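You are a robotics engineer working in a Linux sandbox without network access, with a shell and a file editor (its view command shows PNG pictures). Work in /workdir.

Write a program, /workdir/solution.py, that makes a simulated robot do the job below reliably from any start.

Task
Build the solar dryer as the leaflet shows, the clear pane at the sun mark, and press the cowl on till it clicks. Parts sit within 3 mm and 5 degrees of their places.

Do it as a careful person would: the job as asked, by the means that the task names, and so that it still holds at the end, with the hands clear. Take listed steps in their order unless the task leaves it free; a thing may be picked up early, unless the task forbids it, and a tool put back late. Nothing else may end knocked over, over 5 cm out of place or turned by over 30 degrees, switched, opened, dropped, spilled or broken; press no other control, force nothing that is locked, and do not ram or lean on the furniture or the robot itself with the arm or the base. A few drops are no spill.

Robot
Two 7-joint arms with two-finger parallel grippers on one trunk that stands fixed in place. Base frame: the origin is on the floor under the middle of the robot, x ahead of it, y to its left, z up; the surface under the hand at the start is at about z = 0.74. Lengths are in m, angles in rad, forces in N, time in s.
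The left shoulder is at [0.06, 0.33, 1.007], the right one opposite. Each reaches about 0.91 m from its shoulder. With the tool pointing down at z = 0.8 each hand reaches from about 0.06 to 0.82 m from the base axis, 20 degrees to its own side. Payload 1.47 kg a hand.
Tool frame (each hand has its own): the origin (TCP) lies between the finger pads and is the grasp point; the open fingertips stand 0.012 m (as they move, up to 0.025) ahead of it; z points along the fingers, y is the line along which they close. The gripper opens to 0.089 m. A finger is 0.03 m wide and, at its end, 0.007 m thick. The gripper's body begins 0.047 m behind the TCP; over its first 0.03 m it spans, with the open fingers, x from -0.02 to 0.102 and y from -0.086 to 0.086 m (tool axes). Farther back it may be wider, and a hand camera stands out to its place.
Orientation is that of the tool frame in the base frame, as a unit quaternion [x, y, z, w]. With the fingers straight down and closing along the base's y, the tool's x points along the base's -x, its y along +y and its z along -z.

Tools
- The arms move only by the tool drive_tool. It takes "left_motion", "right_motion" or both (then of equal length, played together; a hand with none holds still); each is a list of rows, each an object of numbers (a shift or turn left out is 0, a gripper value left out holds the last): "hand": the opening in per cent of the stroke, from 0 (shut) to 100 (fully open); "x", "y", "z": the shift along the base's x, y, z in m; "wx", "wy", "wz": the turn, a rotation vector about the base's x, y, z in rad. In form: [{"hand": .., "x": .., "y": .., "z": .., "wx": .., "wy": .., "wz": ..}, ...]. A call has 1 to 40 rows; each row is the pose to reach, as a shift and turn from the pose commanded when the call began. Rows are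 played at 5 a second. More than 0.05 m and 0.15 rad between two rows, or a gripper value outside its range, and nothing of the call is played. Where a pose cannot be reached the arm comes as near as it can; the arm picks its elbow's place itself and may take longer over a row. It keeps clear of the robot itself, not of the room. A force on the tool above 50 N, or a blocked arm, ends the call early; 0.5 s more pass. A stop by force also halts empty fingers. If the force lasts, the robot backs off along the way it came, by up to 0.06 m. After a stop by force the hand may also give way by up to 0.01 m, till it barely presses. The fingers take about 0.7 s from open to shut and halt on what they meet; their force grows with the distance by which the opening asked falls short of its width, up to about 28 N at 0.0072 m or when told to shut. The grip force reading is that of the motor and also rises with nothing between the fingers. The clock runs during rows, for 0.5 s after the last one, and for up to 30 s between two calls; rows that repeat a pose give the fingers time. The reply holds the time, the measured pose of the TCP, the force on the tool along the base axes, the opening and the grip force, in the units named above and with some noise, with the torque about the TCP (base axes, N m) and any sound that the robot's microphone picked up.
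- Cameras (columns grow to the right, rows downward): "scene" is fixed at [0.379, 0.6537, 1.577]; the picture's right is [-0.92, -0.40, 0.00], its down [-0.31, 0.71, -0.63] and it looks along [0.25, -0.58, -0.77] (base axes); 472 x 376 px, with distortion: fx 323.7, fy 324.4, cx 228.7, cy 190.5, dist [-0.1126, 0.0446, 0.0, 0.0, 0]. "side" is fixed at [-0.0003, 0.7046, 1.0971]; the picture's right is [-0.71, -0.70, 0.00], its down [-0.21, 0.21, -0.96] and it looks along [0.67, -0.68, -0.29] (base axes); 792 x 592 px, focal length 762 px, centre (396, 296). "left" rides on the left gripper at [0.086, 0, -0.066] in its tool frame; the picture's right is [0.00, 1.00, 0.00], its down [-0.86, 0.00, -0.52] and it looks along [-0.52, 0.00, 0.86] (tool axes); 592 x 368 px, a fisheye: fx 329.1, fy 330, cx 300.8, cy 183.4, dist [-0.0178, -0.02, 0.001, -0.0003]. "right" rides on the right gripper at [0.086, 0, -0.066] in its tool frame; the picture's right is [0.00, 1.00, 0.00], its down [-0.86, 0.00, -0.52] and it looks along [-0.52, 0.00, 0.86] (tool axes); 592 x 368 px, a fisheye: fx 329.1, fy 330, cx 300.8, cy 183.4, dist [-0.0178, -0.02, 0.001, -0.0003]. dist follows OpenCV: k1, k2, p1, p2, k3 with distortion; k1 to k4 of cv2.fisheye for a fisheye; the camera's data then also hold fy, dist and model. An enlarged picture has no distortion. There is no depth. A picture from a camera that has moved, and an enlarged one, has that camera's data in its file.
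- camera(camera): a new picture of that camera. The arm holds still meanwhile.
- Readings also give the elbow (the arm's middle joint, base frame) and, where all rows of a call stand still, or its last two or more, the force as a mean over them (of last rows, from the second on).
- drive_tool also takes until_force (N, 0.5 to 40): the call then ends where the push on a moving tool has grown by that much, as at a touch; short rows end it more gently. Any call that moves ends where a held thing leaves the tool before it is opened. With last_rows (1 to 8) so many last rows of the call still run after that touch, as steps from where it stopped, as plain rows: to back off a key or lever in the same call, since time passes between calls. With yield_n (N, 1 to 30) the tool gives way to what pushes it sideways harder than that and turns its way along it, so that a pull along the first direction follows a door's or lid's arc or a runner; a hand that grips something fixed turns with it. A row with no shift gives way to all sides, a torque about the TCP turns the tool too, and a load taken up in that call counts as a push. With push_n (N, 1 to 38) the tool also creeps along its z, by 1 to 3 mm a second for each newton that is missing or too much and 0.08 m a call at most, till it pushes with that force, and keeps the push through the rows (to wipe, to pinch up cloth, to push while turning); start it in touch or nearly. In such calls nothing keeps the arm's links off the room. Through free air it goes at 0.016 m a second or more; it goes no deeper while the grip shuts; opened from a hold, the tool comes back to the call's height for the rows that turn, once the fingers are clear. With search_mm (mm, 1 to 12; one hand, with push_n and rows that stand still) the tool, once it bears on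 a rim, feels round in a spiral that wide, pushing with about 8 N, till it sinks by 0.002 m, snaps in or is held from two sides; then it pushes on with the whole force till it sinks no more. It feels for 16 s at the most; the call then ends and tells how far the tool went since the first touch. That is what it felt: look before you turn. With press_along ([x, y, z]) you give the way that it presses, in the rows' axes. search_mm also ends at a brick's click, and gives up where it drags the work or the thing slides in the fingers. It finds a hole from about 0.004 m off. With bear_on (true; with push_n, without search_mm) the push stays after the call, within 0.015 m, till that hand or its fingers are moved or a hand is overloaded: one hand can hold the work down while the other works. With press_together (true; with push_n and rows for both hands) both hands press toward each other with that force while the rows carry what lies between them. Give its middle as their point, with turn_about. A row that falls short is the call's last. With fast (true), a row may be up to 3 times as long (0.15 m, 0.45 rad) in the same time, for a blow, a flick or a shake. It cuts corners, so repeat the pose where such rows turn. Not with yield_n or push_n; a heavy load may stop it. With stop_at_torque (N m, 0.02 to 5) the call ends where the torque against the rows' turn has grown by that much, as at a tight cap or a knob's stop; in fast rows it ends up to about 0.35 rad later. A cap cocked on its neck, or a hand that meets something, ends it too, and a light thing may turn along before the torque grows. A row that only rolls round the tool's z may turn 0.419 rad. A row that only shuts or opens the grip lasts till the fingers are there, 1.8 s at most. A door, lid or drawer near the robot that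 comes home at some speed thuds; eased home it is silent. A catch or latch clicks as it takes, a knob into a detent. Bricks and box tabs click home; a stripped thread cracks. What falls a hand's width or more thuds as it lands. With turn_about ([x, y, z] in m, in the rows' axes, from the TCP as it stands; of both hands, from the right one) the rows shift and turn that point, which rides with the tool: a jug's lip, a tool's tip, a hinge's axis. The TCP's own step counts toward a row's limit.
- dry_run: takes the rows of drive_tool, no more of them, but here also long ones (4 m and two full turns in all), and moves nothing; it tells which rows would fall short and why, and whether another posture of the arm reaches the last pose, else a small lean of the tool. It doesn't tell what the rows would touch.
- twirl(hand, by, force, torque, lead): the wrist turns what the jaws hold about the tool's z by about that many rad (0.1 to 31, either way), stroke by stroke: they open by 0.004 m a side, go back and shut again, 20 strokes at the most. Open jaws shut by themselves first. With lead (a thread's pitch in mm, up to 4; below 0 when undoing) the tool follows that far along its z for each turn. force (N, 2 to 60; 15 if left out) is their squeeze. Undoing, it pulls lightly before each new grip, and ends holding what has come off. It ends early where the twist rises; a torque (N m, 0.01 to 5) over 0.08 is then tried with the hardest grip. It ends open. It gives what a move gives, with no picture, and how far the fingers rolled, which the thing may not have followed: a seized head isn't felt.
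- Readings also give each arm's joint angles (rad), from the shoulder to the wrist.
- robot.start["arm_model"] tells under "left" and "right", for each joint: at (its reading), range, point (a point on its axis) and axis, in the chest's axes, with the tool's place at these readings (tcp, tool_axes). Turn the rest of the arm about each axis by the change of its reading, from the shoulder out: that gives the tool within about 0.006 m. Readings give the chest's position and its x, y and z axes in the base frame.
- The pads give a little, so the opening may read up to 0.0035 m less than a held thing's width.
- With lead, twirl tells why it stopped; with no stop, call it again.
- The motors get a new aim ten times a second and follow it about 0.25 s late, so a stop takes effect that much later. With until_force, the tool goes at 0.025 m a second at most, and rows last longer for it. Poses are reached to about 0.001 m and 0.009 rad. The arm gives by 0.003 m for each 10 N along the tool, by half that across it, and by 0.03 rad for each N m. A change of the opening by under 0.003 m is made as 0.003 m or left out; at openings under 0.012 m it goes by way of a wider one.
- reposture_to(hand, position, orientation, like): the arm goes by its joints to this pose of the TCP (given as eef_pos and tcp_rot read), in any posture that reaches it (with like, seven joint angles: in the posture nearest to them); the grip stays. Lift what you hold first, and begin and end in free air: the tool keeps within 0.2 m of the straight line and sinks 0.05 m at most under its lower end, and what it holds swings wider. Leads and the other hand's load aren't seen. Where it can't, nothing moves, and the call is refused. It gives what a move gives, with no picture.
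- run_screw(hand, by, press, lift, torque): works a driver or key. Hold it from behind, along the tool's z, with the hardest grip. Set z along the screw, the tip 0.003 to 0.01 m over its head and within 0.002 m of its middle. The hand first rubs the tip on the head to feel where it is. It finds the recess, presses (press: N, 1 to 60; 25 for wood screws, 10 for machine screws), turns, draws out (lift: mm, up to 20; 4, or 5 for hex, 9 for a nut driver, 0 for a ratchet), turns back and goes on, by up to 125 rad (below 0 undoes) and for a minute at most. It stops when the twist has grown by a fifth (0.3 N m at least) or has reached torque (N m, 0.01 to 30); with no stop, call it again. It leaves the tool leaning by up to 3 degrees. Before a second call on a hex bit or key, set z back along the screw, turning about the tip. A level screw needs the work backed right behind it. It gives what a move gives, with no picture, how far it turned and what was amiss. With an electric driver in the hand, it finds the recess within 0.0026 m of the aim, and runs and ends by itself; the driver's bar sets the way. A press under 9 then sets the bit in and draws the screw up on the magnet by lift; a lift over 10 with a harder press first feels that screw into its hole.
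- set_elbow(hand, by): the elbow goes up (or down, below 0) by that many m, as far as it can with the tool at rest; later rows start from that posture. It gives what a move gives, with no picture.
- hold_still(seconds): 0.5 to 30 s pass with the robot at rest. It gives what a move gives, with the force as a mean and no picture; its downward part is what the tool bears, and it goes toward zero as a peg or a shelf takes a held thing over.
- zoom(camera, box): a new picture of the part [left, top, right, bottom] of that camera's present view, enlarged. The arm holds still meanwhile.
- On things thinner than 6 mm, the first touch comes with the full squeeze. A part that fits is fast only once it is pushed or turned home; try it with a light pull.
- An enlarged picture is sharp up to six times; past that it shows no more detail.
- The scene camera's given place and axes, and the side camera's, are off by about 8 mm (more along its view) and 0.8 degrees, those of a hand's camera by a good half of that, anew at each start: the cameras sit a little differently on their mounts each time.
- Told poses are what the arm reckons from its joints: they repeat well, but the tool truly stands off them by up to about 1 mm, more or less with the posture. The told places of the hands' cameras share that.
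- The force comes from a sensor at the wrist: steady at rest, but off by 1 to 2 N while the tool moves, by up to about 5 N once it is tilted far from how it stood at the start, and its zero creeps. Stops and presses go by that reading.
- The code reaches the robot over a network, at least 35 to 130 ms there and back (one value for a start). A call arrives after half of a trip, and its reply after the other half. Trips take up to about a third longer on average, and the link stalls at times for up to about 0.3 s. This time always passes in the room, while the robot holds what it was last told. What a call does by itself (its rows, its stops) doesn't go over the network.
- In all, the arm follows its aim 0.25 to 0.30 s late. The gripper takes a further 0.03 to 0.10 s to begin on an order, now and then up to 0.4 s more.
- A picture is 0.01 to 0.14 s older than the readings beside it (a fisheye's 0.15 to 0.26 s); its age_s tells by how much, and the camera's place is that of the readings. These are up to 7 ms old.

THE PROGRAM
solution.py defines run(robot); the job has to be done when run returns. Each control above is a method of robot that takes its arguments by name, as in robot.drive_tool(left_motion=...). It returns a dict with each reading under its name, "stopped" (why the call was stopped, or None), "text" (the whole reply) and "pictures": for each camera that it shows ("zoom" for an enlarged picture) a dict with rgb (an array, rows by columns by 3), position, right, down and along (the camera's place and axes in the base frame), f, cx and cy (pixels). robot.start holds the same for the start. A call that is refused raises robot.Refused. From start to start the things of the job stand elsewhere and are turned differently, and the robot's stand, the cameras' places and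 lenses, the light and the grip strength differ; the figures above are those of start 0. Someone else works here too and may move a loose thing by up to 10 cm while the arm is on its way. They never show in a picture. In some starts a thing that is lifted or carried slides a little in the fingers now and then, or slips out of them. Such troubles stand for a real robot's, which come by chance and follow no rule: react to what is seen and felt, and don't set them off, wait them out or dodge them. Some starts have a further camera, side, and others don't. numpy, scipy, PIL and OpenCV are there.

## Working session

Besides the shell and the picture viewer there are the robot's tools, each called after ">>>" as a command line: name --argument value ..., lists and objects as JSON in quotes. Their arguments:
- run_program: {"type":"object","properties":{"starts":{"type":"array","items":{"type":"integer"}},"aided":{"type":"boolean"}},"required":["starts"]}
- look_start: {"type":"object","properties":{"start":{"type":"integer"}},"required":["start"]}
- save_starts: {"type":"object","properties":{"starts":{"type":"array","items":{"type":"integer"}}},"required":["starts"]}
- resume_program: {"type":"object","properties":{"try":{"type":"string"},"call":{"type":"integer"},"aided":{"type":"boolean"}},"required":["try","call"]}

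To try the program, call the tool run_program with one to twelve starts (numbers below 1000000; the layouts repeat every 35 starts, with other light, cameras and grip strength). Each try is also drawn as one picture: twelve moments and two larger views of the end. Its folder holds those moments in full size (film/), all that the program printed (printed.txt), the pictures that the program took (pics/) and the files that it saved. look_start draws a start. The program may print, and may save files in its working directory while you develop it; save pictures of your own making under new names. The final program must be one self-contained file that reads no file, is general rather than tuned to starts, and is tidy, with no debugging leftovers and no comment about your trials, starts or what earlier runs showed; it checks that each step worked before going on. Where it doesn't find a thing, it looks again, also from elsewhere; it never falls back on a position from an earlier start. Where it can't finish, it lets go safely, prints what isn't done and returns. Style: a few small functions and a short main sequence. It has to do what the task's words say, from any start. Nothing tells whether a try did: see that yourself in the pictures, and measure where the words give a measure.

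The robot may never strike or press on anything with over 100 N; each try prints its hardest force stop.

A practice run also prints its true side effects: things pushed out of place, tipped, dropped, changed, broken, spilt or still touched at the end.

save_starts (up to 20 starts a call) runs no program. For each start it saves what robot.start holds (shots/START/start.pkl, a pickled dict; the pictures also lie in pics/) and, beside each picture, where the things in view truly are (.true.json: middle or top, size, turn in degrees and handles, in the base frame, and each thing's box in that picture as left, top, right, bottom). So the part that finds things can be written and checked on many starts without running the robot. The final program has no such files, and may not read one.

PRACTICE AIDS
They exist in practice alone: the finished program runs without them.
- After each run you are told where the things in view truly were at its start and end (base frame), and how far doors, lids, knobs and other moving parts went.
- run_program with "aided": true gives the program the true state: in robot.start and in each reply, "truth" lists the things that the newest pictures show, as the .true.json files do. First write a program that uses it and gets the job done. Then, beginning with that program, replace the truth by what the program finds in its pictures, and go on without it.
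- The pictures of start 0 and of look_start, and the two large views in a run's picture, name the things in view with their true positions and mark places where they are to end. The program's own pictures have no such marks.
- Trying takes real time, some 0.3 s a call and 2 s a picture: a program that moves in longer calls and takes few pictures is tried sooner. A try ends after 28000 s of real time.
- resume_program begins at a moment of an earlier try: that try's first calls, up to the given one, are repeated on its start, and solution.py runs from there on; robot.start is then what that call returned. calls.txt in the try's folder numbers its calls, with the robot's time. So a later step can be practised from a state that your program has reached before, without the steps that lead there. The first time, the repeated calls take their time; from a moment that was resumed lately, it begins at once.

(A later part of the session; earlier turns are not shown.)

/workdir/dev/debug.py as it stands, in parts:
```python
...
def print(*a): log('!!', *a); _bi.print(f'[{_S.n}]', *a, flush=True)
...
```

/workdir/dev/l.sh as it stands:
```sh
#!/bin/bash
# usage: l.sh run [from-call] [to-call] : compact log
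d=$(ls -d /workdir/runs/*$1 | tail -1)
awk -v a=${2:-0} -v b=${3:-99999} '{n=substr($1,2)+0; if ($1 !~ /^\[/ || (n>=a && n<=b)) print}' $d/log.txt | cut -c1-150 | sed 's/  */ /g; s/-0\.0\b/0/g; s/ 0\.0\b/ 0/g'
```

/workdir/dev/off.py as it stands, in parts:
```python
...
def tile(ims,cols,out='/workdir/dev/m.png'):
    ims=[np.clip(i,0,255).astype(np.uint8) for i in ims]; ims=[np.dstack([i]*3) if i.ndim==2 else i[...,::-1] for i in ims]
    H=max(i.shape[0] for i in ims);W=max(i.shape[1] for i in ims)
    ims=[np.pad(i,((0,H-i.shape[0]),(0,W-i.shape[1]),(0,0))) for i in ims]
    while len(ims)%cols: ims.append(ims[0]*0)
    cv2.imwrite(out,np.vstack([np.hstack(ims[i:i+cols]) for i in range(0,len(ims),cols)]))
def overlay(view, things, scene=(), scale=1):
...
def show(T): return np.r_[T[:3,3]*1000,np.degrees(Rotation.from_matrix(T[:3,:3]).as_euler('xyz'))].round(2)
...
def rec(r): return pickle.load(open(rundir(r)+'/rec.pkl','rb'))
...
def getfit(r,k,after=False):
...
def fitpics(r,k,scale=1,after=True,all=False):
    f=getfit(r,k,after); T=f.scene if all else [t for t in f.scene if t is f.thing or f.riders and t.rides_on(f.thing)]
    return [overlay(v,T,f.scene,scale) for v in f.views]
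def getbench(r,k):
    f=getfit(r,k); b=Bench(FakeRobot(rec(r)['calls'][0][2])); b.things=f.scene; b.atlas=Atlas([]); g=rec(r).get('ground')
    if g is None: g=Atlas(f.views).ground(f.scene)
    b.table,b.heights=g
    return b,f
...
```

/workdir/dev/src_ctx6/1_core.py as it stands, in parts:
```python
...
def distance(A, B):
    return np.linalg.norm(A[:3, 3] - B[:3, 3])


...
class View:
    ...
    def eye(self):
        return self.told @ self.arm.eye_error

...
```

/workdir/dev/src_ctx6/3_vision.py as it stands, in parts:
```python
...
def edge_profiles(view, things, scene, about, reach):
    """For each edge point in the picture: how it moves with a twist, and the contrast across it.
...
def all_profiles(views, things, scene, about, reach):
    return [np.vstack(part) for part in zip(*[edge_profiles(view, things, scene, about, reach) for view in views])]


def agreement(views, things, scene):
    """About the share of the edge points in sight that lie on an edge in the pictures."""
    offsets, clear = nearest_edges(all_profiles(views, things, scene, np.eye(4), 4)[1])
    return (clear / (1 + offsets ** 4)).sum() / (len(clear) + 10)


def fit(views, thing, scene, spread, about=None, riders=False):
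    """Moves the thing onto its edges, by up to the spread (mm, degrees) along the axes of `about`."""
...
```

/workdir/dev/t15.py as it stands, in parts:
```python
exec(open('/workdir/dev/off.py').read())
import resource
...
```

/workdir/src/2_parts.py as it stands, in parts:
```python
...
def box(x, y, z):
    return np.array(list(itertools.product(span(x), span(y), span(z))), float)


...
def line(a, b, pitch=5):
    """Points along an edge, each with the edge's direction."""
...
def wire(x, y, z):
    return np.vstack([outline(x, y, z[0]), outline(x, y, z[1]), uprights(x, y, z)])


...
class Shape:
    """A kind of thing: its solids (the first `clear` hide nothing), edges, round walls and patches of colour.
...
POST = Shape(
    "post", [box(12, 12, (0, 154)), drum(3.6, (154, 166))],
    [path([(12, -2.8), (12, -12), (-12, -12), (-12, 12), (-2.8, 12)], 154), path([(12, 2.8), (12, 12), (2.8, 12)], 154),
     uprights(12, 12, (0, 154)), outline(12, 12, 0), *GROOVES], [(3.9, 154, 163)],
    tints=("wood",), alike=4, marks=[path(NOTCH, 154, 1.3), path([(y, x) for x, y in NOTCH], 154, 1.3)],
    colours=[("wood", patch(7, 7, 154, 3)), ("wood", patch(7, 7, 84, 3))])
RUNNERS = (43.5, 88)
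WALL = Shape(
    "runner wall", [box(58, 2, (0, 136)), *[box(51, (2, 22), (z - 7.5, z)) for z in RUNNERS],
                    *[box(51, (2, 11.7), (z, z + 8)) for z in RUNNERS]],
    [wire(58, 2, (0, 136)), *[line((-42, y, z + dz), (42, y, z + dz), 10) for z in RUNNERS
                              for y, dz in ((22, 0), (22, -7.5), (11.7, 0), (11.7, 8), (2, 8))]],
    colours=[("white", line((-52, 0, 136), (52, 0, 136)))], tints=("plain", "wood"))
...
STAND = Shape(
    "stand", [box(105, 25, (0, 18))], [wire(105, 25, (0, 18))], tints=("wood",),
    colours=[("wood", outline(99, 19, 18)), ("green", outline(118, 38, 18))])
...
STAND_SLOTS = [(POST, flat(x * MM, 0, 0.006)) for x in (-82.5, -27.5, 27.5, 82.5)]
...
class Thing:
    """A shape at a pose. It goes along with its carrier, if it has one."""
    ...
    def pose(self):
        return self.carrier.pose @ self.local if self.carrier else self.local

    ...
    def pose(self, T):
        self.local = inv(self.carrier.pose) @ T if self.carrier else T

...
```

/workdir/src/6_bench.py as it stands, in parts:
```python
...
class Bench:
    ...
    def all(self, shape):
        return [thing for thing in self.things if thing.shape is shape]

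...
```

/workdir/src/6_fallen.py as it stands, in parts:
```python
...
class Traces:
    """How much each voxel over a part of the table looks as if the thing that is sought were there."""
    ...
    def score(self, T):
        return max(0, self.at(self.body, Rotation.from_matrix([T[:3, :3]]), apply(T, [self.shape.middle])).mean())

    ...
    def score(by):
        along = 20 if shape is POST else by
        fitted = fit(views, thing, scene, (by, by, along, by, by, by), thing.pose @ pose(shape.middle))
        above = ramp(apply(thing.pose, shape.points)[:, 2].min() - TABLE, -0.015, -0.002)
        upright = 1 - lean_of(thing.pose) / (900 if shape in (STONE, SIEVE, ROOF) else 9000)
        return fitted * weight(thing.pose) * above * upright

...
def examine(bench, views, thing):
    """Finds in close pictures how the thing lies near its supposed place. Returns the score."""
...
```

```bash
cd /workdir && dev/l.sh 023_start6 | grep -n -A22 -m1 "slipped" | cut -c1-170
```

```text
101:[162 306s] !! Trying again: the post slipped out.
102-[171 319s] fit#167 base + r 0.61 d= -0.3 -0.1 0 0 0 -0.1
103-[171 319s] fit#168 base + r 0.61 d= 0 0 0 0 0 0
104-[192 357s] fit#175.. best post 0.07 d= -83.9 24.6 136.7 -157.8 -20.9 -61.0
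105-[192 357s] fit#187.. best post 7.15 d= -1.4 0.7 7.7 -0.1 0.7 0.5
106-[192 357s] fit#195 post lll 0.16 d= 0.9 1.7 -2.5 -0.8 0.6 -0.2
107-[192 357s] examine#175 post 0.07 from [663. 371. 824.] to [670. 323. 827.] lean 21
108-[199 376s] fit#196.. best post 0.11 d= -5.8 -1.2 168.7 -179.5 3.4 -140.5
109-[199 376s] fit#208.. best post 15.85 d= -0.6 0 153.8 180.0 0.2 179.9
110-[199 376s] fit#216 post rrr 0.38 d= 0.1 0 0 0 -0.1 0
111-[199 376s] examine#196 post 0.13 from [620. -44. 774.] to [618. -29. 774.] lean 88
112-[205 394s] fit#217.. best post 0.14 d= 5.5 2.7 28.0 3.3 0.9 -24.6
113-[205 394s] fit#229.. best post 16.63 d= 0 -0.2 0.3 -0.2 0 -0.1
114-[205 394s] fit#237 post rrr 0.41 d= 0.2 -0.2 0.1 -0.2 0.1 0.5
115-[205 394s] examine#217 post 0.15 from [766. -47. 775.] to [771. -19. 775.] lean 90
116-[205 394s] FOUND post False [-0. 0. 83.] lean 0 yaw 0 truth [600. 356. 829.] tilt 0 yaw -91.0
117-[205 394s] !! Trying again: the post was not found.
118-[208 405s] fit#238 base + r 0.61 d= 0.1 -0.2 0 0 0 0
119-[208 405s] fit#239 base + r 0.60 d= 0 0 0 0 0 0
120-[229 442s] fit#246.. best post 0.08 d= 1.7 5.5 7.6 -1.6 4.6 -95.5
121-[229 442s] fit#258.. best post 13.23 d= 1.0 0.1 14.4 0.1 0.6 -0.2
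122-[229 442s] fit#266 post lll 0.25 d= 0.4 -0.2 3.6 -0.2 0.1 0
123-[229 442s] examine#246 post 0.09 from [656. 350. 850.] to [652. 351. 875.] lean 7
```

```bash
cd /workdir && cat > dev/t16.py <<'EOF'
exec(open('/workdir/dev/off.py').read())
ims=[]
r='023_start47'
for k in (166,167,168,169,172,173,174,175,178,179,180,181):
    f=getfit(r,k,True)
    n=[len(edge_profiles(v,[f.thing],f.scene,np.eye(4),1)[0]) for v in f.views]
    print(k,f'{f.score:.2f}',n,[round(agreement([v],[f.thing],f.scene),2) for v in f.views],show(f.result))
for k in (162,165,170,171,176): ims+=fitpics(r,k,1)[-2:]
tile([cv2.resize(i,None,fx=400/max(i.shape),fy=400/max(i.shape)) for i in ims],4)
EOF
python dev/t16.py
```

```text
166 0.59 [30, 82] [np.float64(0.41), np.float64(0.6)] [ 598.93   65.25 1080.59  -97.42   64.97  172.03]
167 0.61 [30, 98] [np.float64(0.48), np.float64(0.6)] [ 598.94   64.51 1080.55   97.39  -64.95   -7.97]
168 0.64 [37, 89] [np.float64(0.45), np.float64(0.66)] [ 595.73  -70.92 1072.67   82.13   64.94  171.5 ]
169 0.64 [38, 74] [np.float64(0.43), np.float64(0.68)] [ 595.76  -70.85 1072.77  -82.24  -64.94   -8.37]
172 0.56 [37, 87] [np.float64(0.34), np.float64(0.61)] [ 597.11  -68.63 1072.86   87.93   60.6   178.03]
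173 0.62 [45, 101] [np.float64(0.28), np.float64(0.73)] [ 597.37  -68.43 1073.33  -88.5   -60.54   -1.47]
174 0.60 [37, 110] [np.float64(0.32), np.float64(0.66)] [ 597.74   67.49 1075.1   -91.66   60.54  178.36]
175 0.55 [29, 85] [np.float64(0.45), np.float64(0.53)] [ 597.31   67.39 1075.37   92.02  -60.36   -1.85]
178 0.51 [44, 73] [np.float64(0.22), np.float64(0.63)] [ 600.11  -71.02 1073.97   92.36   59.71 -179.02]
179 0.49 [60, 89] [np.float64(0.25), np.float64(0.61)] [ 599.89  -71.09 1073.78  -92.13  -59.85    0.73]
180 0.45 [52, 97] [np.float64(0.17), np.float64(0.58)] [ 602.71   65.03 1071.3   -87.95   59.74 -179.37]
181 0.52 [28, 81] [np.float64(0.15), np.float64(0.62)] [ 602.06   65.12 1071.12   87.61  -59.99    1.19]
```

View /workdir/dev/m.png

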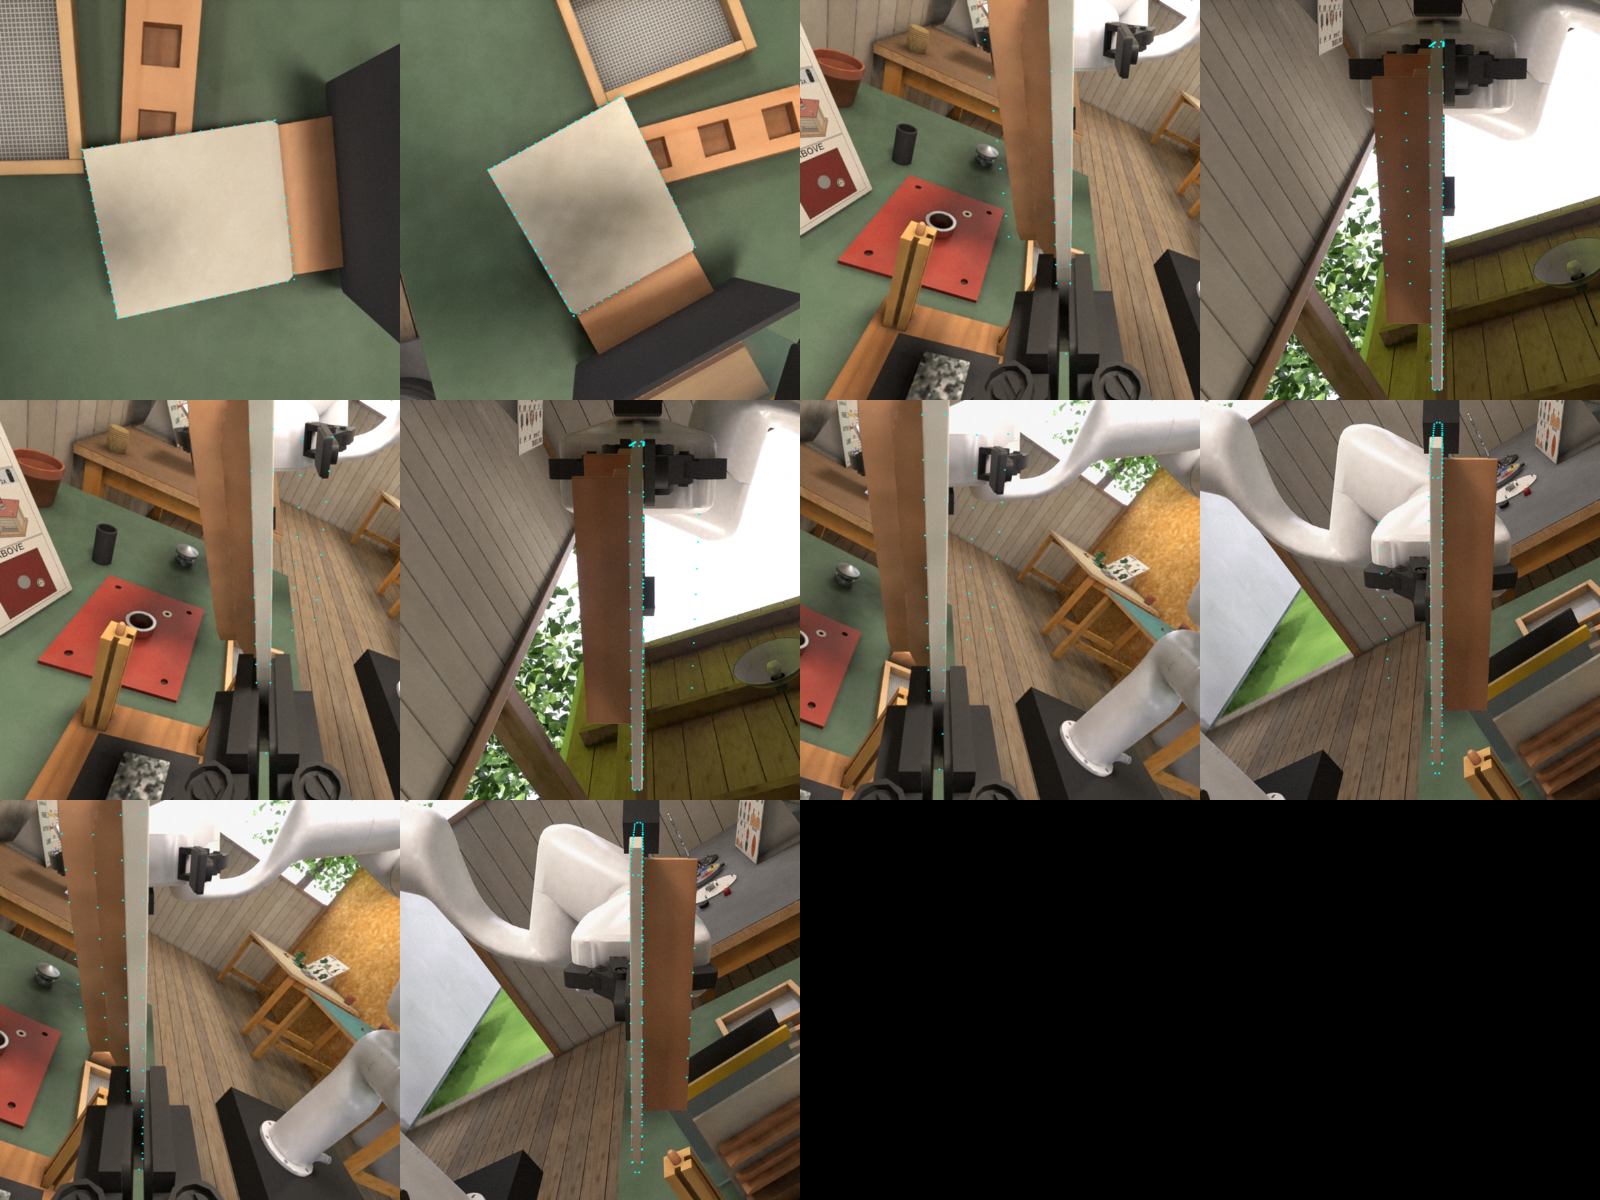

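```bash
cd /workdir && cat > dev/t16.py <<'EOF'
exec(open('/workdir/dev/off.py').read())
ims=[]
r='023_start47'
W2=Shape("runner wall",[box(58, 2, (0, 136)), *[box(51, (2, 22), (z - 7.5, z)) for z in RUNNERS],*[box(51, (2, 11.7), (z, z + 8)) for z in RUNNERS]],
  [wire(58,2,(0,136)),*[wire(51,(2,22),(z-7.5,z)) for z in RUNNERS],*[wire(51,(2,11.7),(z,z+8)) for z in RUNNERS]])
for k in (169,173,179,143):
    f=getfit(r,k,True); f.thing.shape=W2
    ims+=[overlay(v,[f.thing],f.scene,1) for v in f.views]
tile([cv2.resize(i,None,fx=500/max(i.shape),fy=500/max(i.shape)) for i in ims],4)
EOF
python dev/t16.py
```

```text
(no output)
```

View /workdir/dev/m.png

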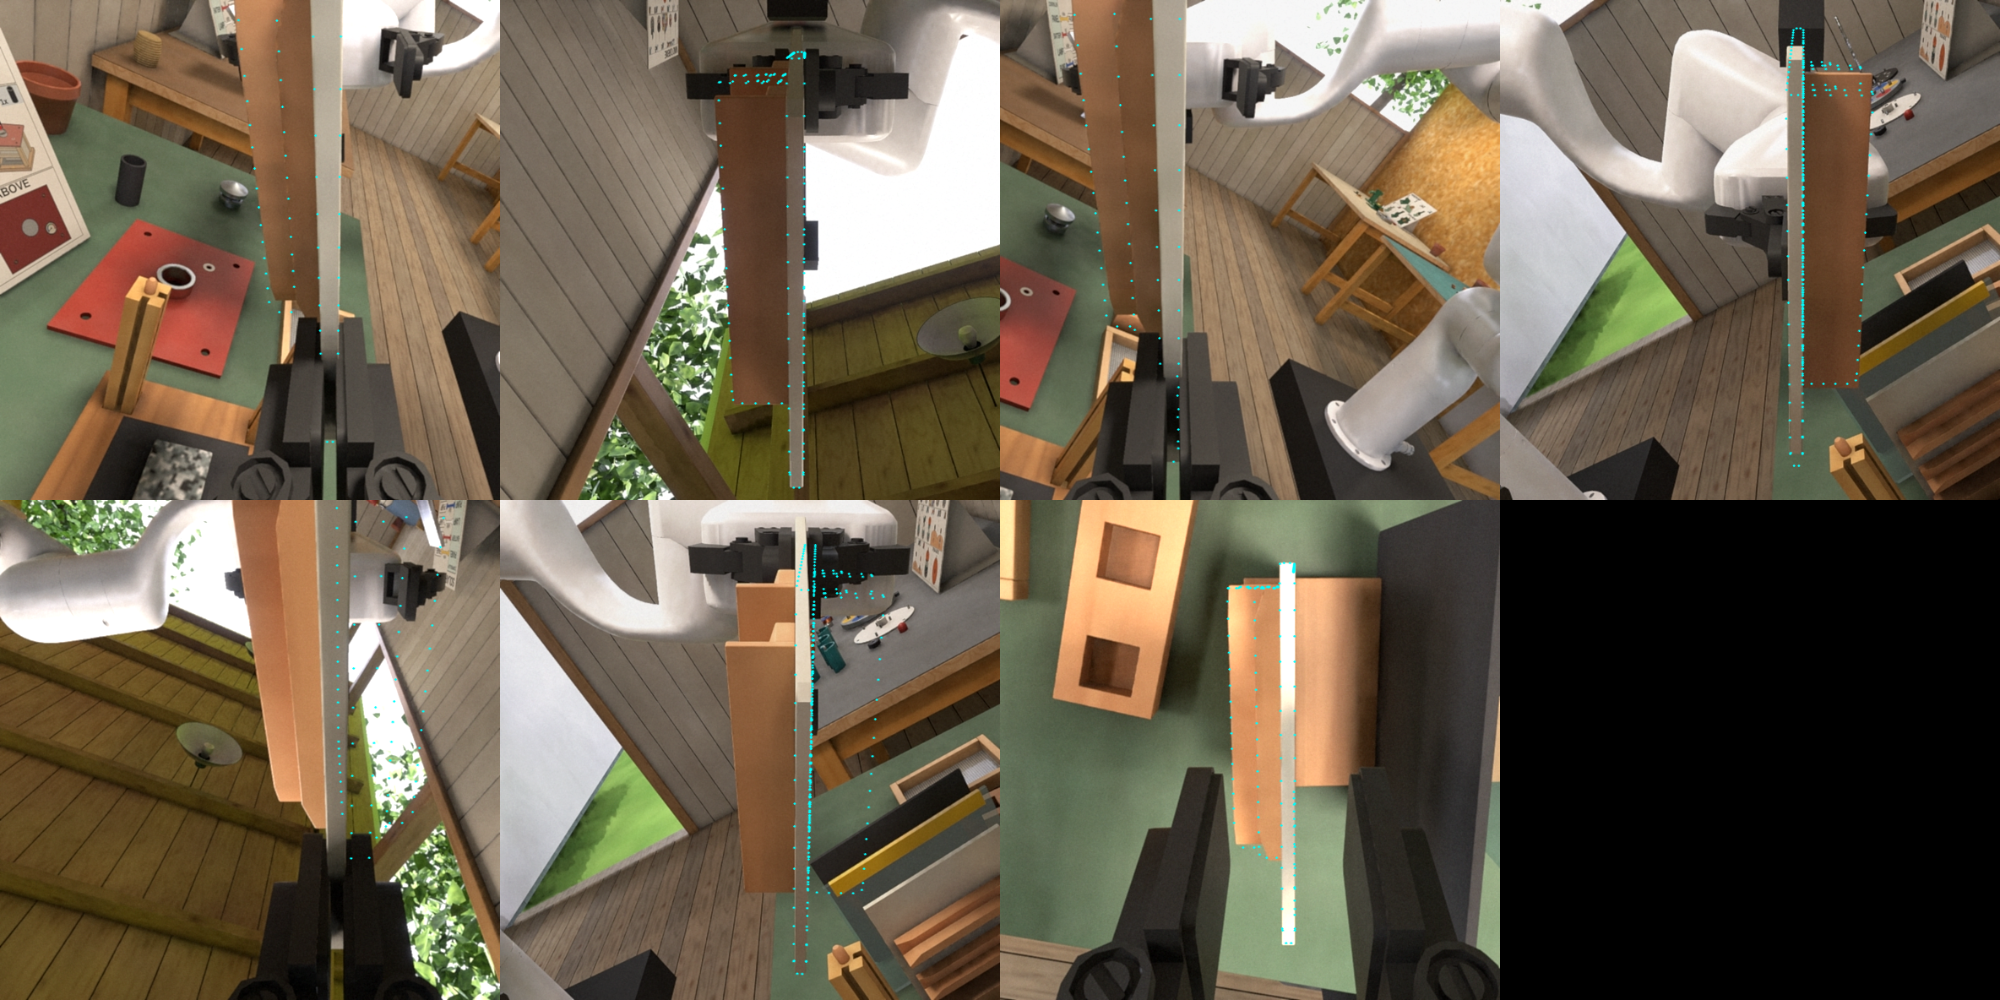

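```bash
cd /workdir && cat > dev/t16.py <<'EOF'
exec(open('/workdir/dev/off.py').read())
ims=[]
r='023_start47'
S=[box(58, 2, (0, 136)), *[box(51, (2, 22), (z - 7.5, z)) for z in RUNNERS],*[box(51, (2, 11.7), (z, z + 8)) for z in RUNNERS]]
R=[*[line((-42,y,z+dz),(42,y,z+dz)) for z in RUNNERS for y,dz in ((22,0),(22,-7.5),(11.7,0),(11.7,8))],
   *[line((x,2,z+dz),(x,22,z+dz),2) for z in RUNNERS for x in (-51,51) for dz in (0,-7.5)]]
W2=Shape("runner wall",S,[wire(58,2,(0,136)),*R]); W3=Shape("m",S,R)
for ks in ((166,167,168,169),(172,173,174,175),(178,179,180,181),(158,159,160,161)):
  for k in ks:
    f=getfit(r,k); f.thing.shape=W2
    s=fit(f.views,f.thing,f.scene,(3,)*6,f.thing.pose@pose(WALL.middle))
    others=[t for t in f.scene if t is not f.thing]; m=Thing(W3,f.thing.pose)
    n=len(all_profiles(f.views,[f.thing],f.scene,np.eye(4),1)[0])
    mv,c=all_profiles(f.views,[m],others,np.eye(4),4)
    print(k,f'{s:.2f}',n,'marks',f'{agreement(f.views,[m],others):.2f}',len(c),[round(agreement([v],[m],others),2) for v in f.views],'strength',np.minimum(c[:,7:10].max(1),6).mean().round(2))
    if k in (169,173,179,181): ims+=[overlay(v,[f.thing],f.scene,1) for v in f.views]
  print()
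tile([cv2.resize(i,None,fx=500/max(i.shape),fy=500/max(i.shape)) for i in ims],4)
EOF
python dev/t16.py | sed 's/np.float64//g'
```

```text
166 0.52 174 marks 0.33 91 [(0.07), (0.37)] strength 1.59
167 0.54 176 marks 0.35 93 [(0.14), (0.37)] strength 1.76
168 0.48 185 marks 0.28 101 [(0.19), (0.29)] strength 1.47
169 0.51 186 marks 0.30 99 [(0.19), (0.32)] strength 1.87

172 0.40 187 marks 0.16 102 [(0.18), (0.12)] strength 1.02
173 0.56 204 marks 0.45 103 [(0.26), (0.5)] strength 2.52
174 0.43 173 marks 0.24 96 [(0.12), (0.25)] strength 1.77
175 0.42 194 marks 0.15 93 [(0.16), (0.13)] strength 0.9

178 0.49 183 marks 0.34 98 [(0.01), (0.49)] strength 1.99
179 0.41 212 marks 0.19 103 [(0.09), (0.23)] strength 1.53
180 0.39 204 marks 0.19 95 [(0.19), (0.17)] strength 1.57
181 0.39 180 marks 0.16 95 [(0.17), (0.14)] strength 2.11

158 0.26 709 marks 0.00 426 [(0.0), (0.0), (0.0)] strength 0.41
159 0.58 278 marks 0.00 0 [(0.0), (0.0), (0.0)] strength nan
160 0.56 285 marks 0.00 0 [(0.0), (0.0), (0.0)] strength nan
161 0.23 780 marks 0.00 500 [(0.0), (0.0), (0.0)] strength 0.39
/workdir/dev/t16.py:15: RuntimeWarning: Mean of empty slice.
  print(k,f'{s:.2f}',n,'marks',f'{agreement(f.views,[m],others):.2f}',len(c),[round(agreement([v],[m],others),2) for v in f.views],'strength',np.minimum(c[:,7:10].max(1),6).mean().round(2))
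numpy/_core/_methods.py:144: RuntimeWarning: invalid value encountered in scalar divide
  ret = ret.dtype.type(ret / rcount)
```

```bash
cd /workdir && python - <<'EOF'
exec(open('/workdir/dev/off.py').read())
C=rec('023_start47')['calls']
for n in list(range(285,312)):
    name,kw,r=C[n]
    if name in('reposture_to','drive_tool'):
        side=kw.get('hand') or [k for k in kw if 'motion' in k][0][:-7]
        print(n,name[:5],side,np.round(kw.get('position',[]),2),np.round(kw.get('like',[]),2),'->', r if isinstance(r,str) else np.round(r[side+'_joint angles'],2))
print(C[0][2]['arm_model']['left']['range'])
EOF
grep -h REFUSED runs/02*/log.txt | wc -l; grep -c REFUSED runs/02*/log.txt | grep -v ':0'
```

```text
285 drive left [] [] -> [-0.81  0.36  0.06  1.66  0.98  2.02 -0.62]
286 repos left [0.58 0.07 1.04] [ 0.03  0.37  0.    1.87  1.5   1.53 -1.8 ] -> [ 0.    0.37  0.03  1.87  1.5   1.52 -1.8 ]
287 repos right [ 0.6  -0.15  1.08] [-0.14  0.38  0.    1.76  1.41  1.68  1.43] -> [-0.18  0.39  0.05  1.75  1.39  1.66  1.43]
290 repos right [ 0.35 -0.52  1.15] [-0.77 -0.7   0.    2.24  0.31  1.29 -0.81] -> [-0.73 -0.7  -0.03  2.24  0.29  1.28 -0.8 ]
291 drive left [] [] -> [ 0.    0.32  0.03  1.85  1.49  1.53 -1.74]
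292 repos left [0.58 0.07 1.04] [ 0.02  0.37  0.    1.94  1.57  1.55 -1.79] -> [-0.01  0.37  0.04  1.94  1.57  1.54 -1.79]
293 repos right [ 0.6  -0.16  1.08] [-0.16  0.39  0.    1.8   1.47  1.7  -1.68] -> [-0.17  0.39  0.02  1.79  1.46  1.7  -1.68]
296 repos right [ 0.35 -0.52  1.15] [-0.77 -0.7   0.    2.24  0.31  1.29 -0.81] -> [-0.74 -0.7  -0.02  2.24  0.29  1.28 -0.79]
297 drive left [] [] -> [-0.02  0.3   0.04  1.92  1.57  1.54 -1.71]
298 repos left [0.62 0.07 1.11] [0.02 0.39 0.   1.72 1.58 1.55 1.56] -> it found no way there; nothing moved
299 repos left [0.35 0.52 1.15] [-0.77 -0.7   0.    2.24  0.31  1.29 -0.81] -> [-0.74 -0.7  -0.02  2.24  0.29  1.28 -0.79]
300 repos left [0.62 0.07 1.11] [0.02 0.39 0.   1.72 1.58 1.55 1.56] -> it found no way there; nothing moved
301 drive left [] [] -> [-0.45  0.44  0.59  1.72  1.41  1.36  1.57]
302 repos right [ 0.6  -0.16  1.07] [-0.16  0.38  0.    1.82  1.48  1.7  -1.68] -> [-0.17  0.38  0.01  1.82  1.47  1.69 -1.69]
305 repos right [ 0.35 -0.52  1.15] [-0.77 -0.7   0.    2.24  0.31  1.29 -0.81] -> [-0.73 -0.7  -0.02  2.24  0.29  1.28 -0.79]
306 drive left [] [] -> [-0.45  0.45  0.59  1.72  1.41  1.36  1.57]
307 repos left [0.58 0.08 1.03] [ 0.01  0.4   0.    1.92  1.58  1.58 -1.79] -> it found no way there; nothing moved
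308 repos left [0.35 0.52 1.15] [-0.77 -0.7   0.    2.24  0.31  1.29 -0.81] -> it found no way there; nothing moved
309 drive left [] [] -> [-0.19  0.39  0.25  1.82  1.51  1.49  3.06]
311 drive left [] [] -> [-0.17  0.62  0.23  1.83  1.48  1.46  2.83]
[[-3.05433, 3.05433], [-2.02458, 2.05949], [-3.05433, 3.05433], [-0.05236, 3.15905], [-3.05433, 3.05433], [-1.65806, 3.10669], [-3.05433, 3.05433]]
17
runs/021_start17/log.txt:1
runs/021_start19/log.txt:3
runs/022_start1/log.txt:1
runs/022_start44/log.txt:2
runs/023_start19/log.txt:3
runs/023_start38/log.txt:2
runs/023_start47/log.txt:4
runs/023_start6/log.txt:1
```

```bash
cd /workdir && cat > dev/t16.py <<'EOF'
exec(open('/workdir/dev/off.py').read())
r='023_start6'
F=rec(r)['fits']
ks=[k for k,f in enumerate(F) if tuple(f['spread'])==(8,)*6]; print(ks[:8])
b,g=getbench(r,ks[0]); t=g.thing; st=b.all(STAND)[0]
for s,l in STAND_SLOTS:
    T=st.pose@l
    if min(distance(T,p.pose) for p in b.all(POST))<0.01: continue
    t.pose=T; tr=Traces(b,g.views,t); e=fit(g.views,t,b.things,(2,2,1,2,2,2)); print('survey',show(T),f'{e:.2f}',tr.score(t.pose))
    b2,g2=getbench(r,175); t2=g2.thing; t2.pose=T
    e=fit(g2.views,t2,b2.things,(2,2,1,2,2,2)); print('close edges',e)
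    ims=[overlay(v,[t2],b2.things) for v in g2.views]
    t2.pose=T; print('examine',examine(b2,g2.views,t2),show(t2.pose))
tile([cv2.resize(i,None,fx=500/max(i.shape),fy=500/max(i.shape)) for i in ims],4)
EOF
python dev/t16.py; dev/l.sh 023_start6 140 163 | cut -c1-150
```

```text
[54, 55, 56, 57, 58, 59, 169, 170]
[141 275s] IN post True rel goal 0.1 -0.2 0.3 -0.2 -0.1 0 F [-1.2 0.9 4.6] calls 6
[146 280s] fit#157 base + lr 0.50 d= 0.5 0.9 0 0 0 0
[146 280s] fit#158 base + l 0.86 d= 0 -0.2 0.3 0.1 0 -0.1
[146 280s] fit#159 base + r 0.69 d= 0.5 0.3 -1.1 0 0.1 -0.1
[146 280s] fit#160 post lr 0.70 d= 0.1 0 0 0 0 0.2
[146 280s] SEATED post True 0.2 -0.1 0.4 -0.2 -0.2 0.1
[148 284s] MOUNT post
[148 284s] plan post left cost 0.30 pick [757. 354. 892.] hd -1 tilt 26 put [755. 40. 895.] hd -1
[151 288s] fit#161 stand + l 0.71 d= 0.1 0.4 0 0 0 -0.1
[151 288s] fit#162 post l 0.72 d= 0.1 0 0 0 0 0.2
[151 288s] plan post None
[151 288s] plan post left cost 0.87 pick [655. 363. 892.] hd -91 tilt 26 put [755. 40. 895.] hd -1
[153 292s] fit#163 stand + l 0.75 d= 0.3 -0.9 0 0 0 0.2
[153 292s] fit#164 post l 0.77 d= -0.2 0 0 0 0 0.2
[153 292s] plan post left cost 0.74 pick [654. 364. 892.] hd -90 tilt 26 put [755. 40. 895.] hd -1
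[156 296s] fit#165 stand + l 0.79 d= 0.4 -0.3 0 0 0 0
[156 296s] fit#166 post l 0.78 d= 0 -0.1 0 -0.1 0 0.1
[158 301s] took, width 0.024
[160 305s] drawn load 0.30
[160 305s] way [654 364 937] [662 342 937] [ 662 342 1056] [ 764 82 1056] [764 82 937] [755 43 937] [754 40 937]
[162 306s] stopped: stopped in row 1 (left hand): the held thing left the tool; the commanded pose is now the measured one
[162 306s] !! Trying again: the post slipped out.Traceback (most recent call last):
  File "/workdir/dev/t16.py", line 14, in <module>
    tile([cv2.resize(i,None,fx=500/max(i.shape),fy=500/max(i.shape)) for i in ims],4)
                                                                              ^^^
NameError: name 'ims' is not defined
```

View /workdir/dev/m.png

```text
The path /workdir/dev/m.png does not exist. Please provide a valid path.
```

```bash
cd /workdir && sed -i 's/ks\[0\])/169)/' dev/t16.py && python dev/t16.py
```

```text
[54, 55, 56, 57, 58, 59, 169, 170]
survey [708.87 355.5  746.    -0.     0.   179.49] 0.13 0.19814642
close edges 0.1673347310064564
examine 0.10407487369273902 [ 705.89  365.83  924.16 -179.51   -4.27  -91.35]
survey [653.88 355.98 746.    -0.     0.   179.49] 0.37 0.48309097
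close edges 0.5276877468338499
examine 0.20878576917271544 [652.53 352.73 744.74   0.78   1.11  89.57]
```

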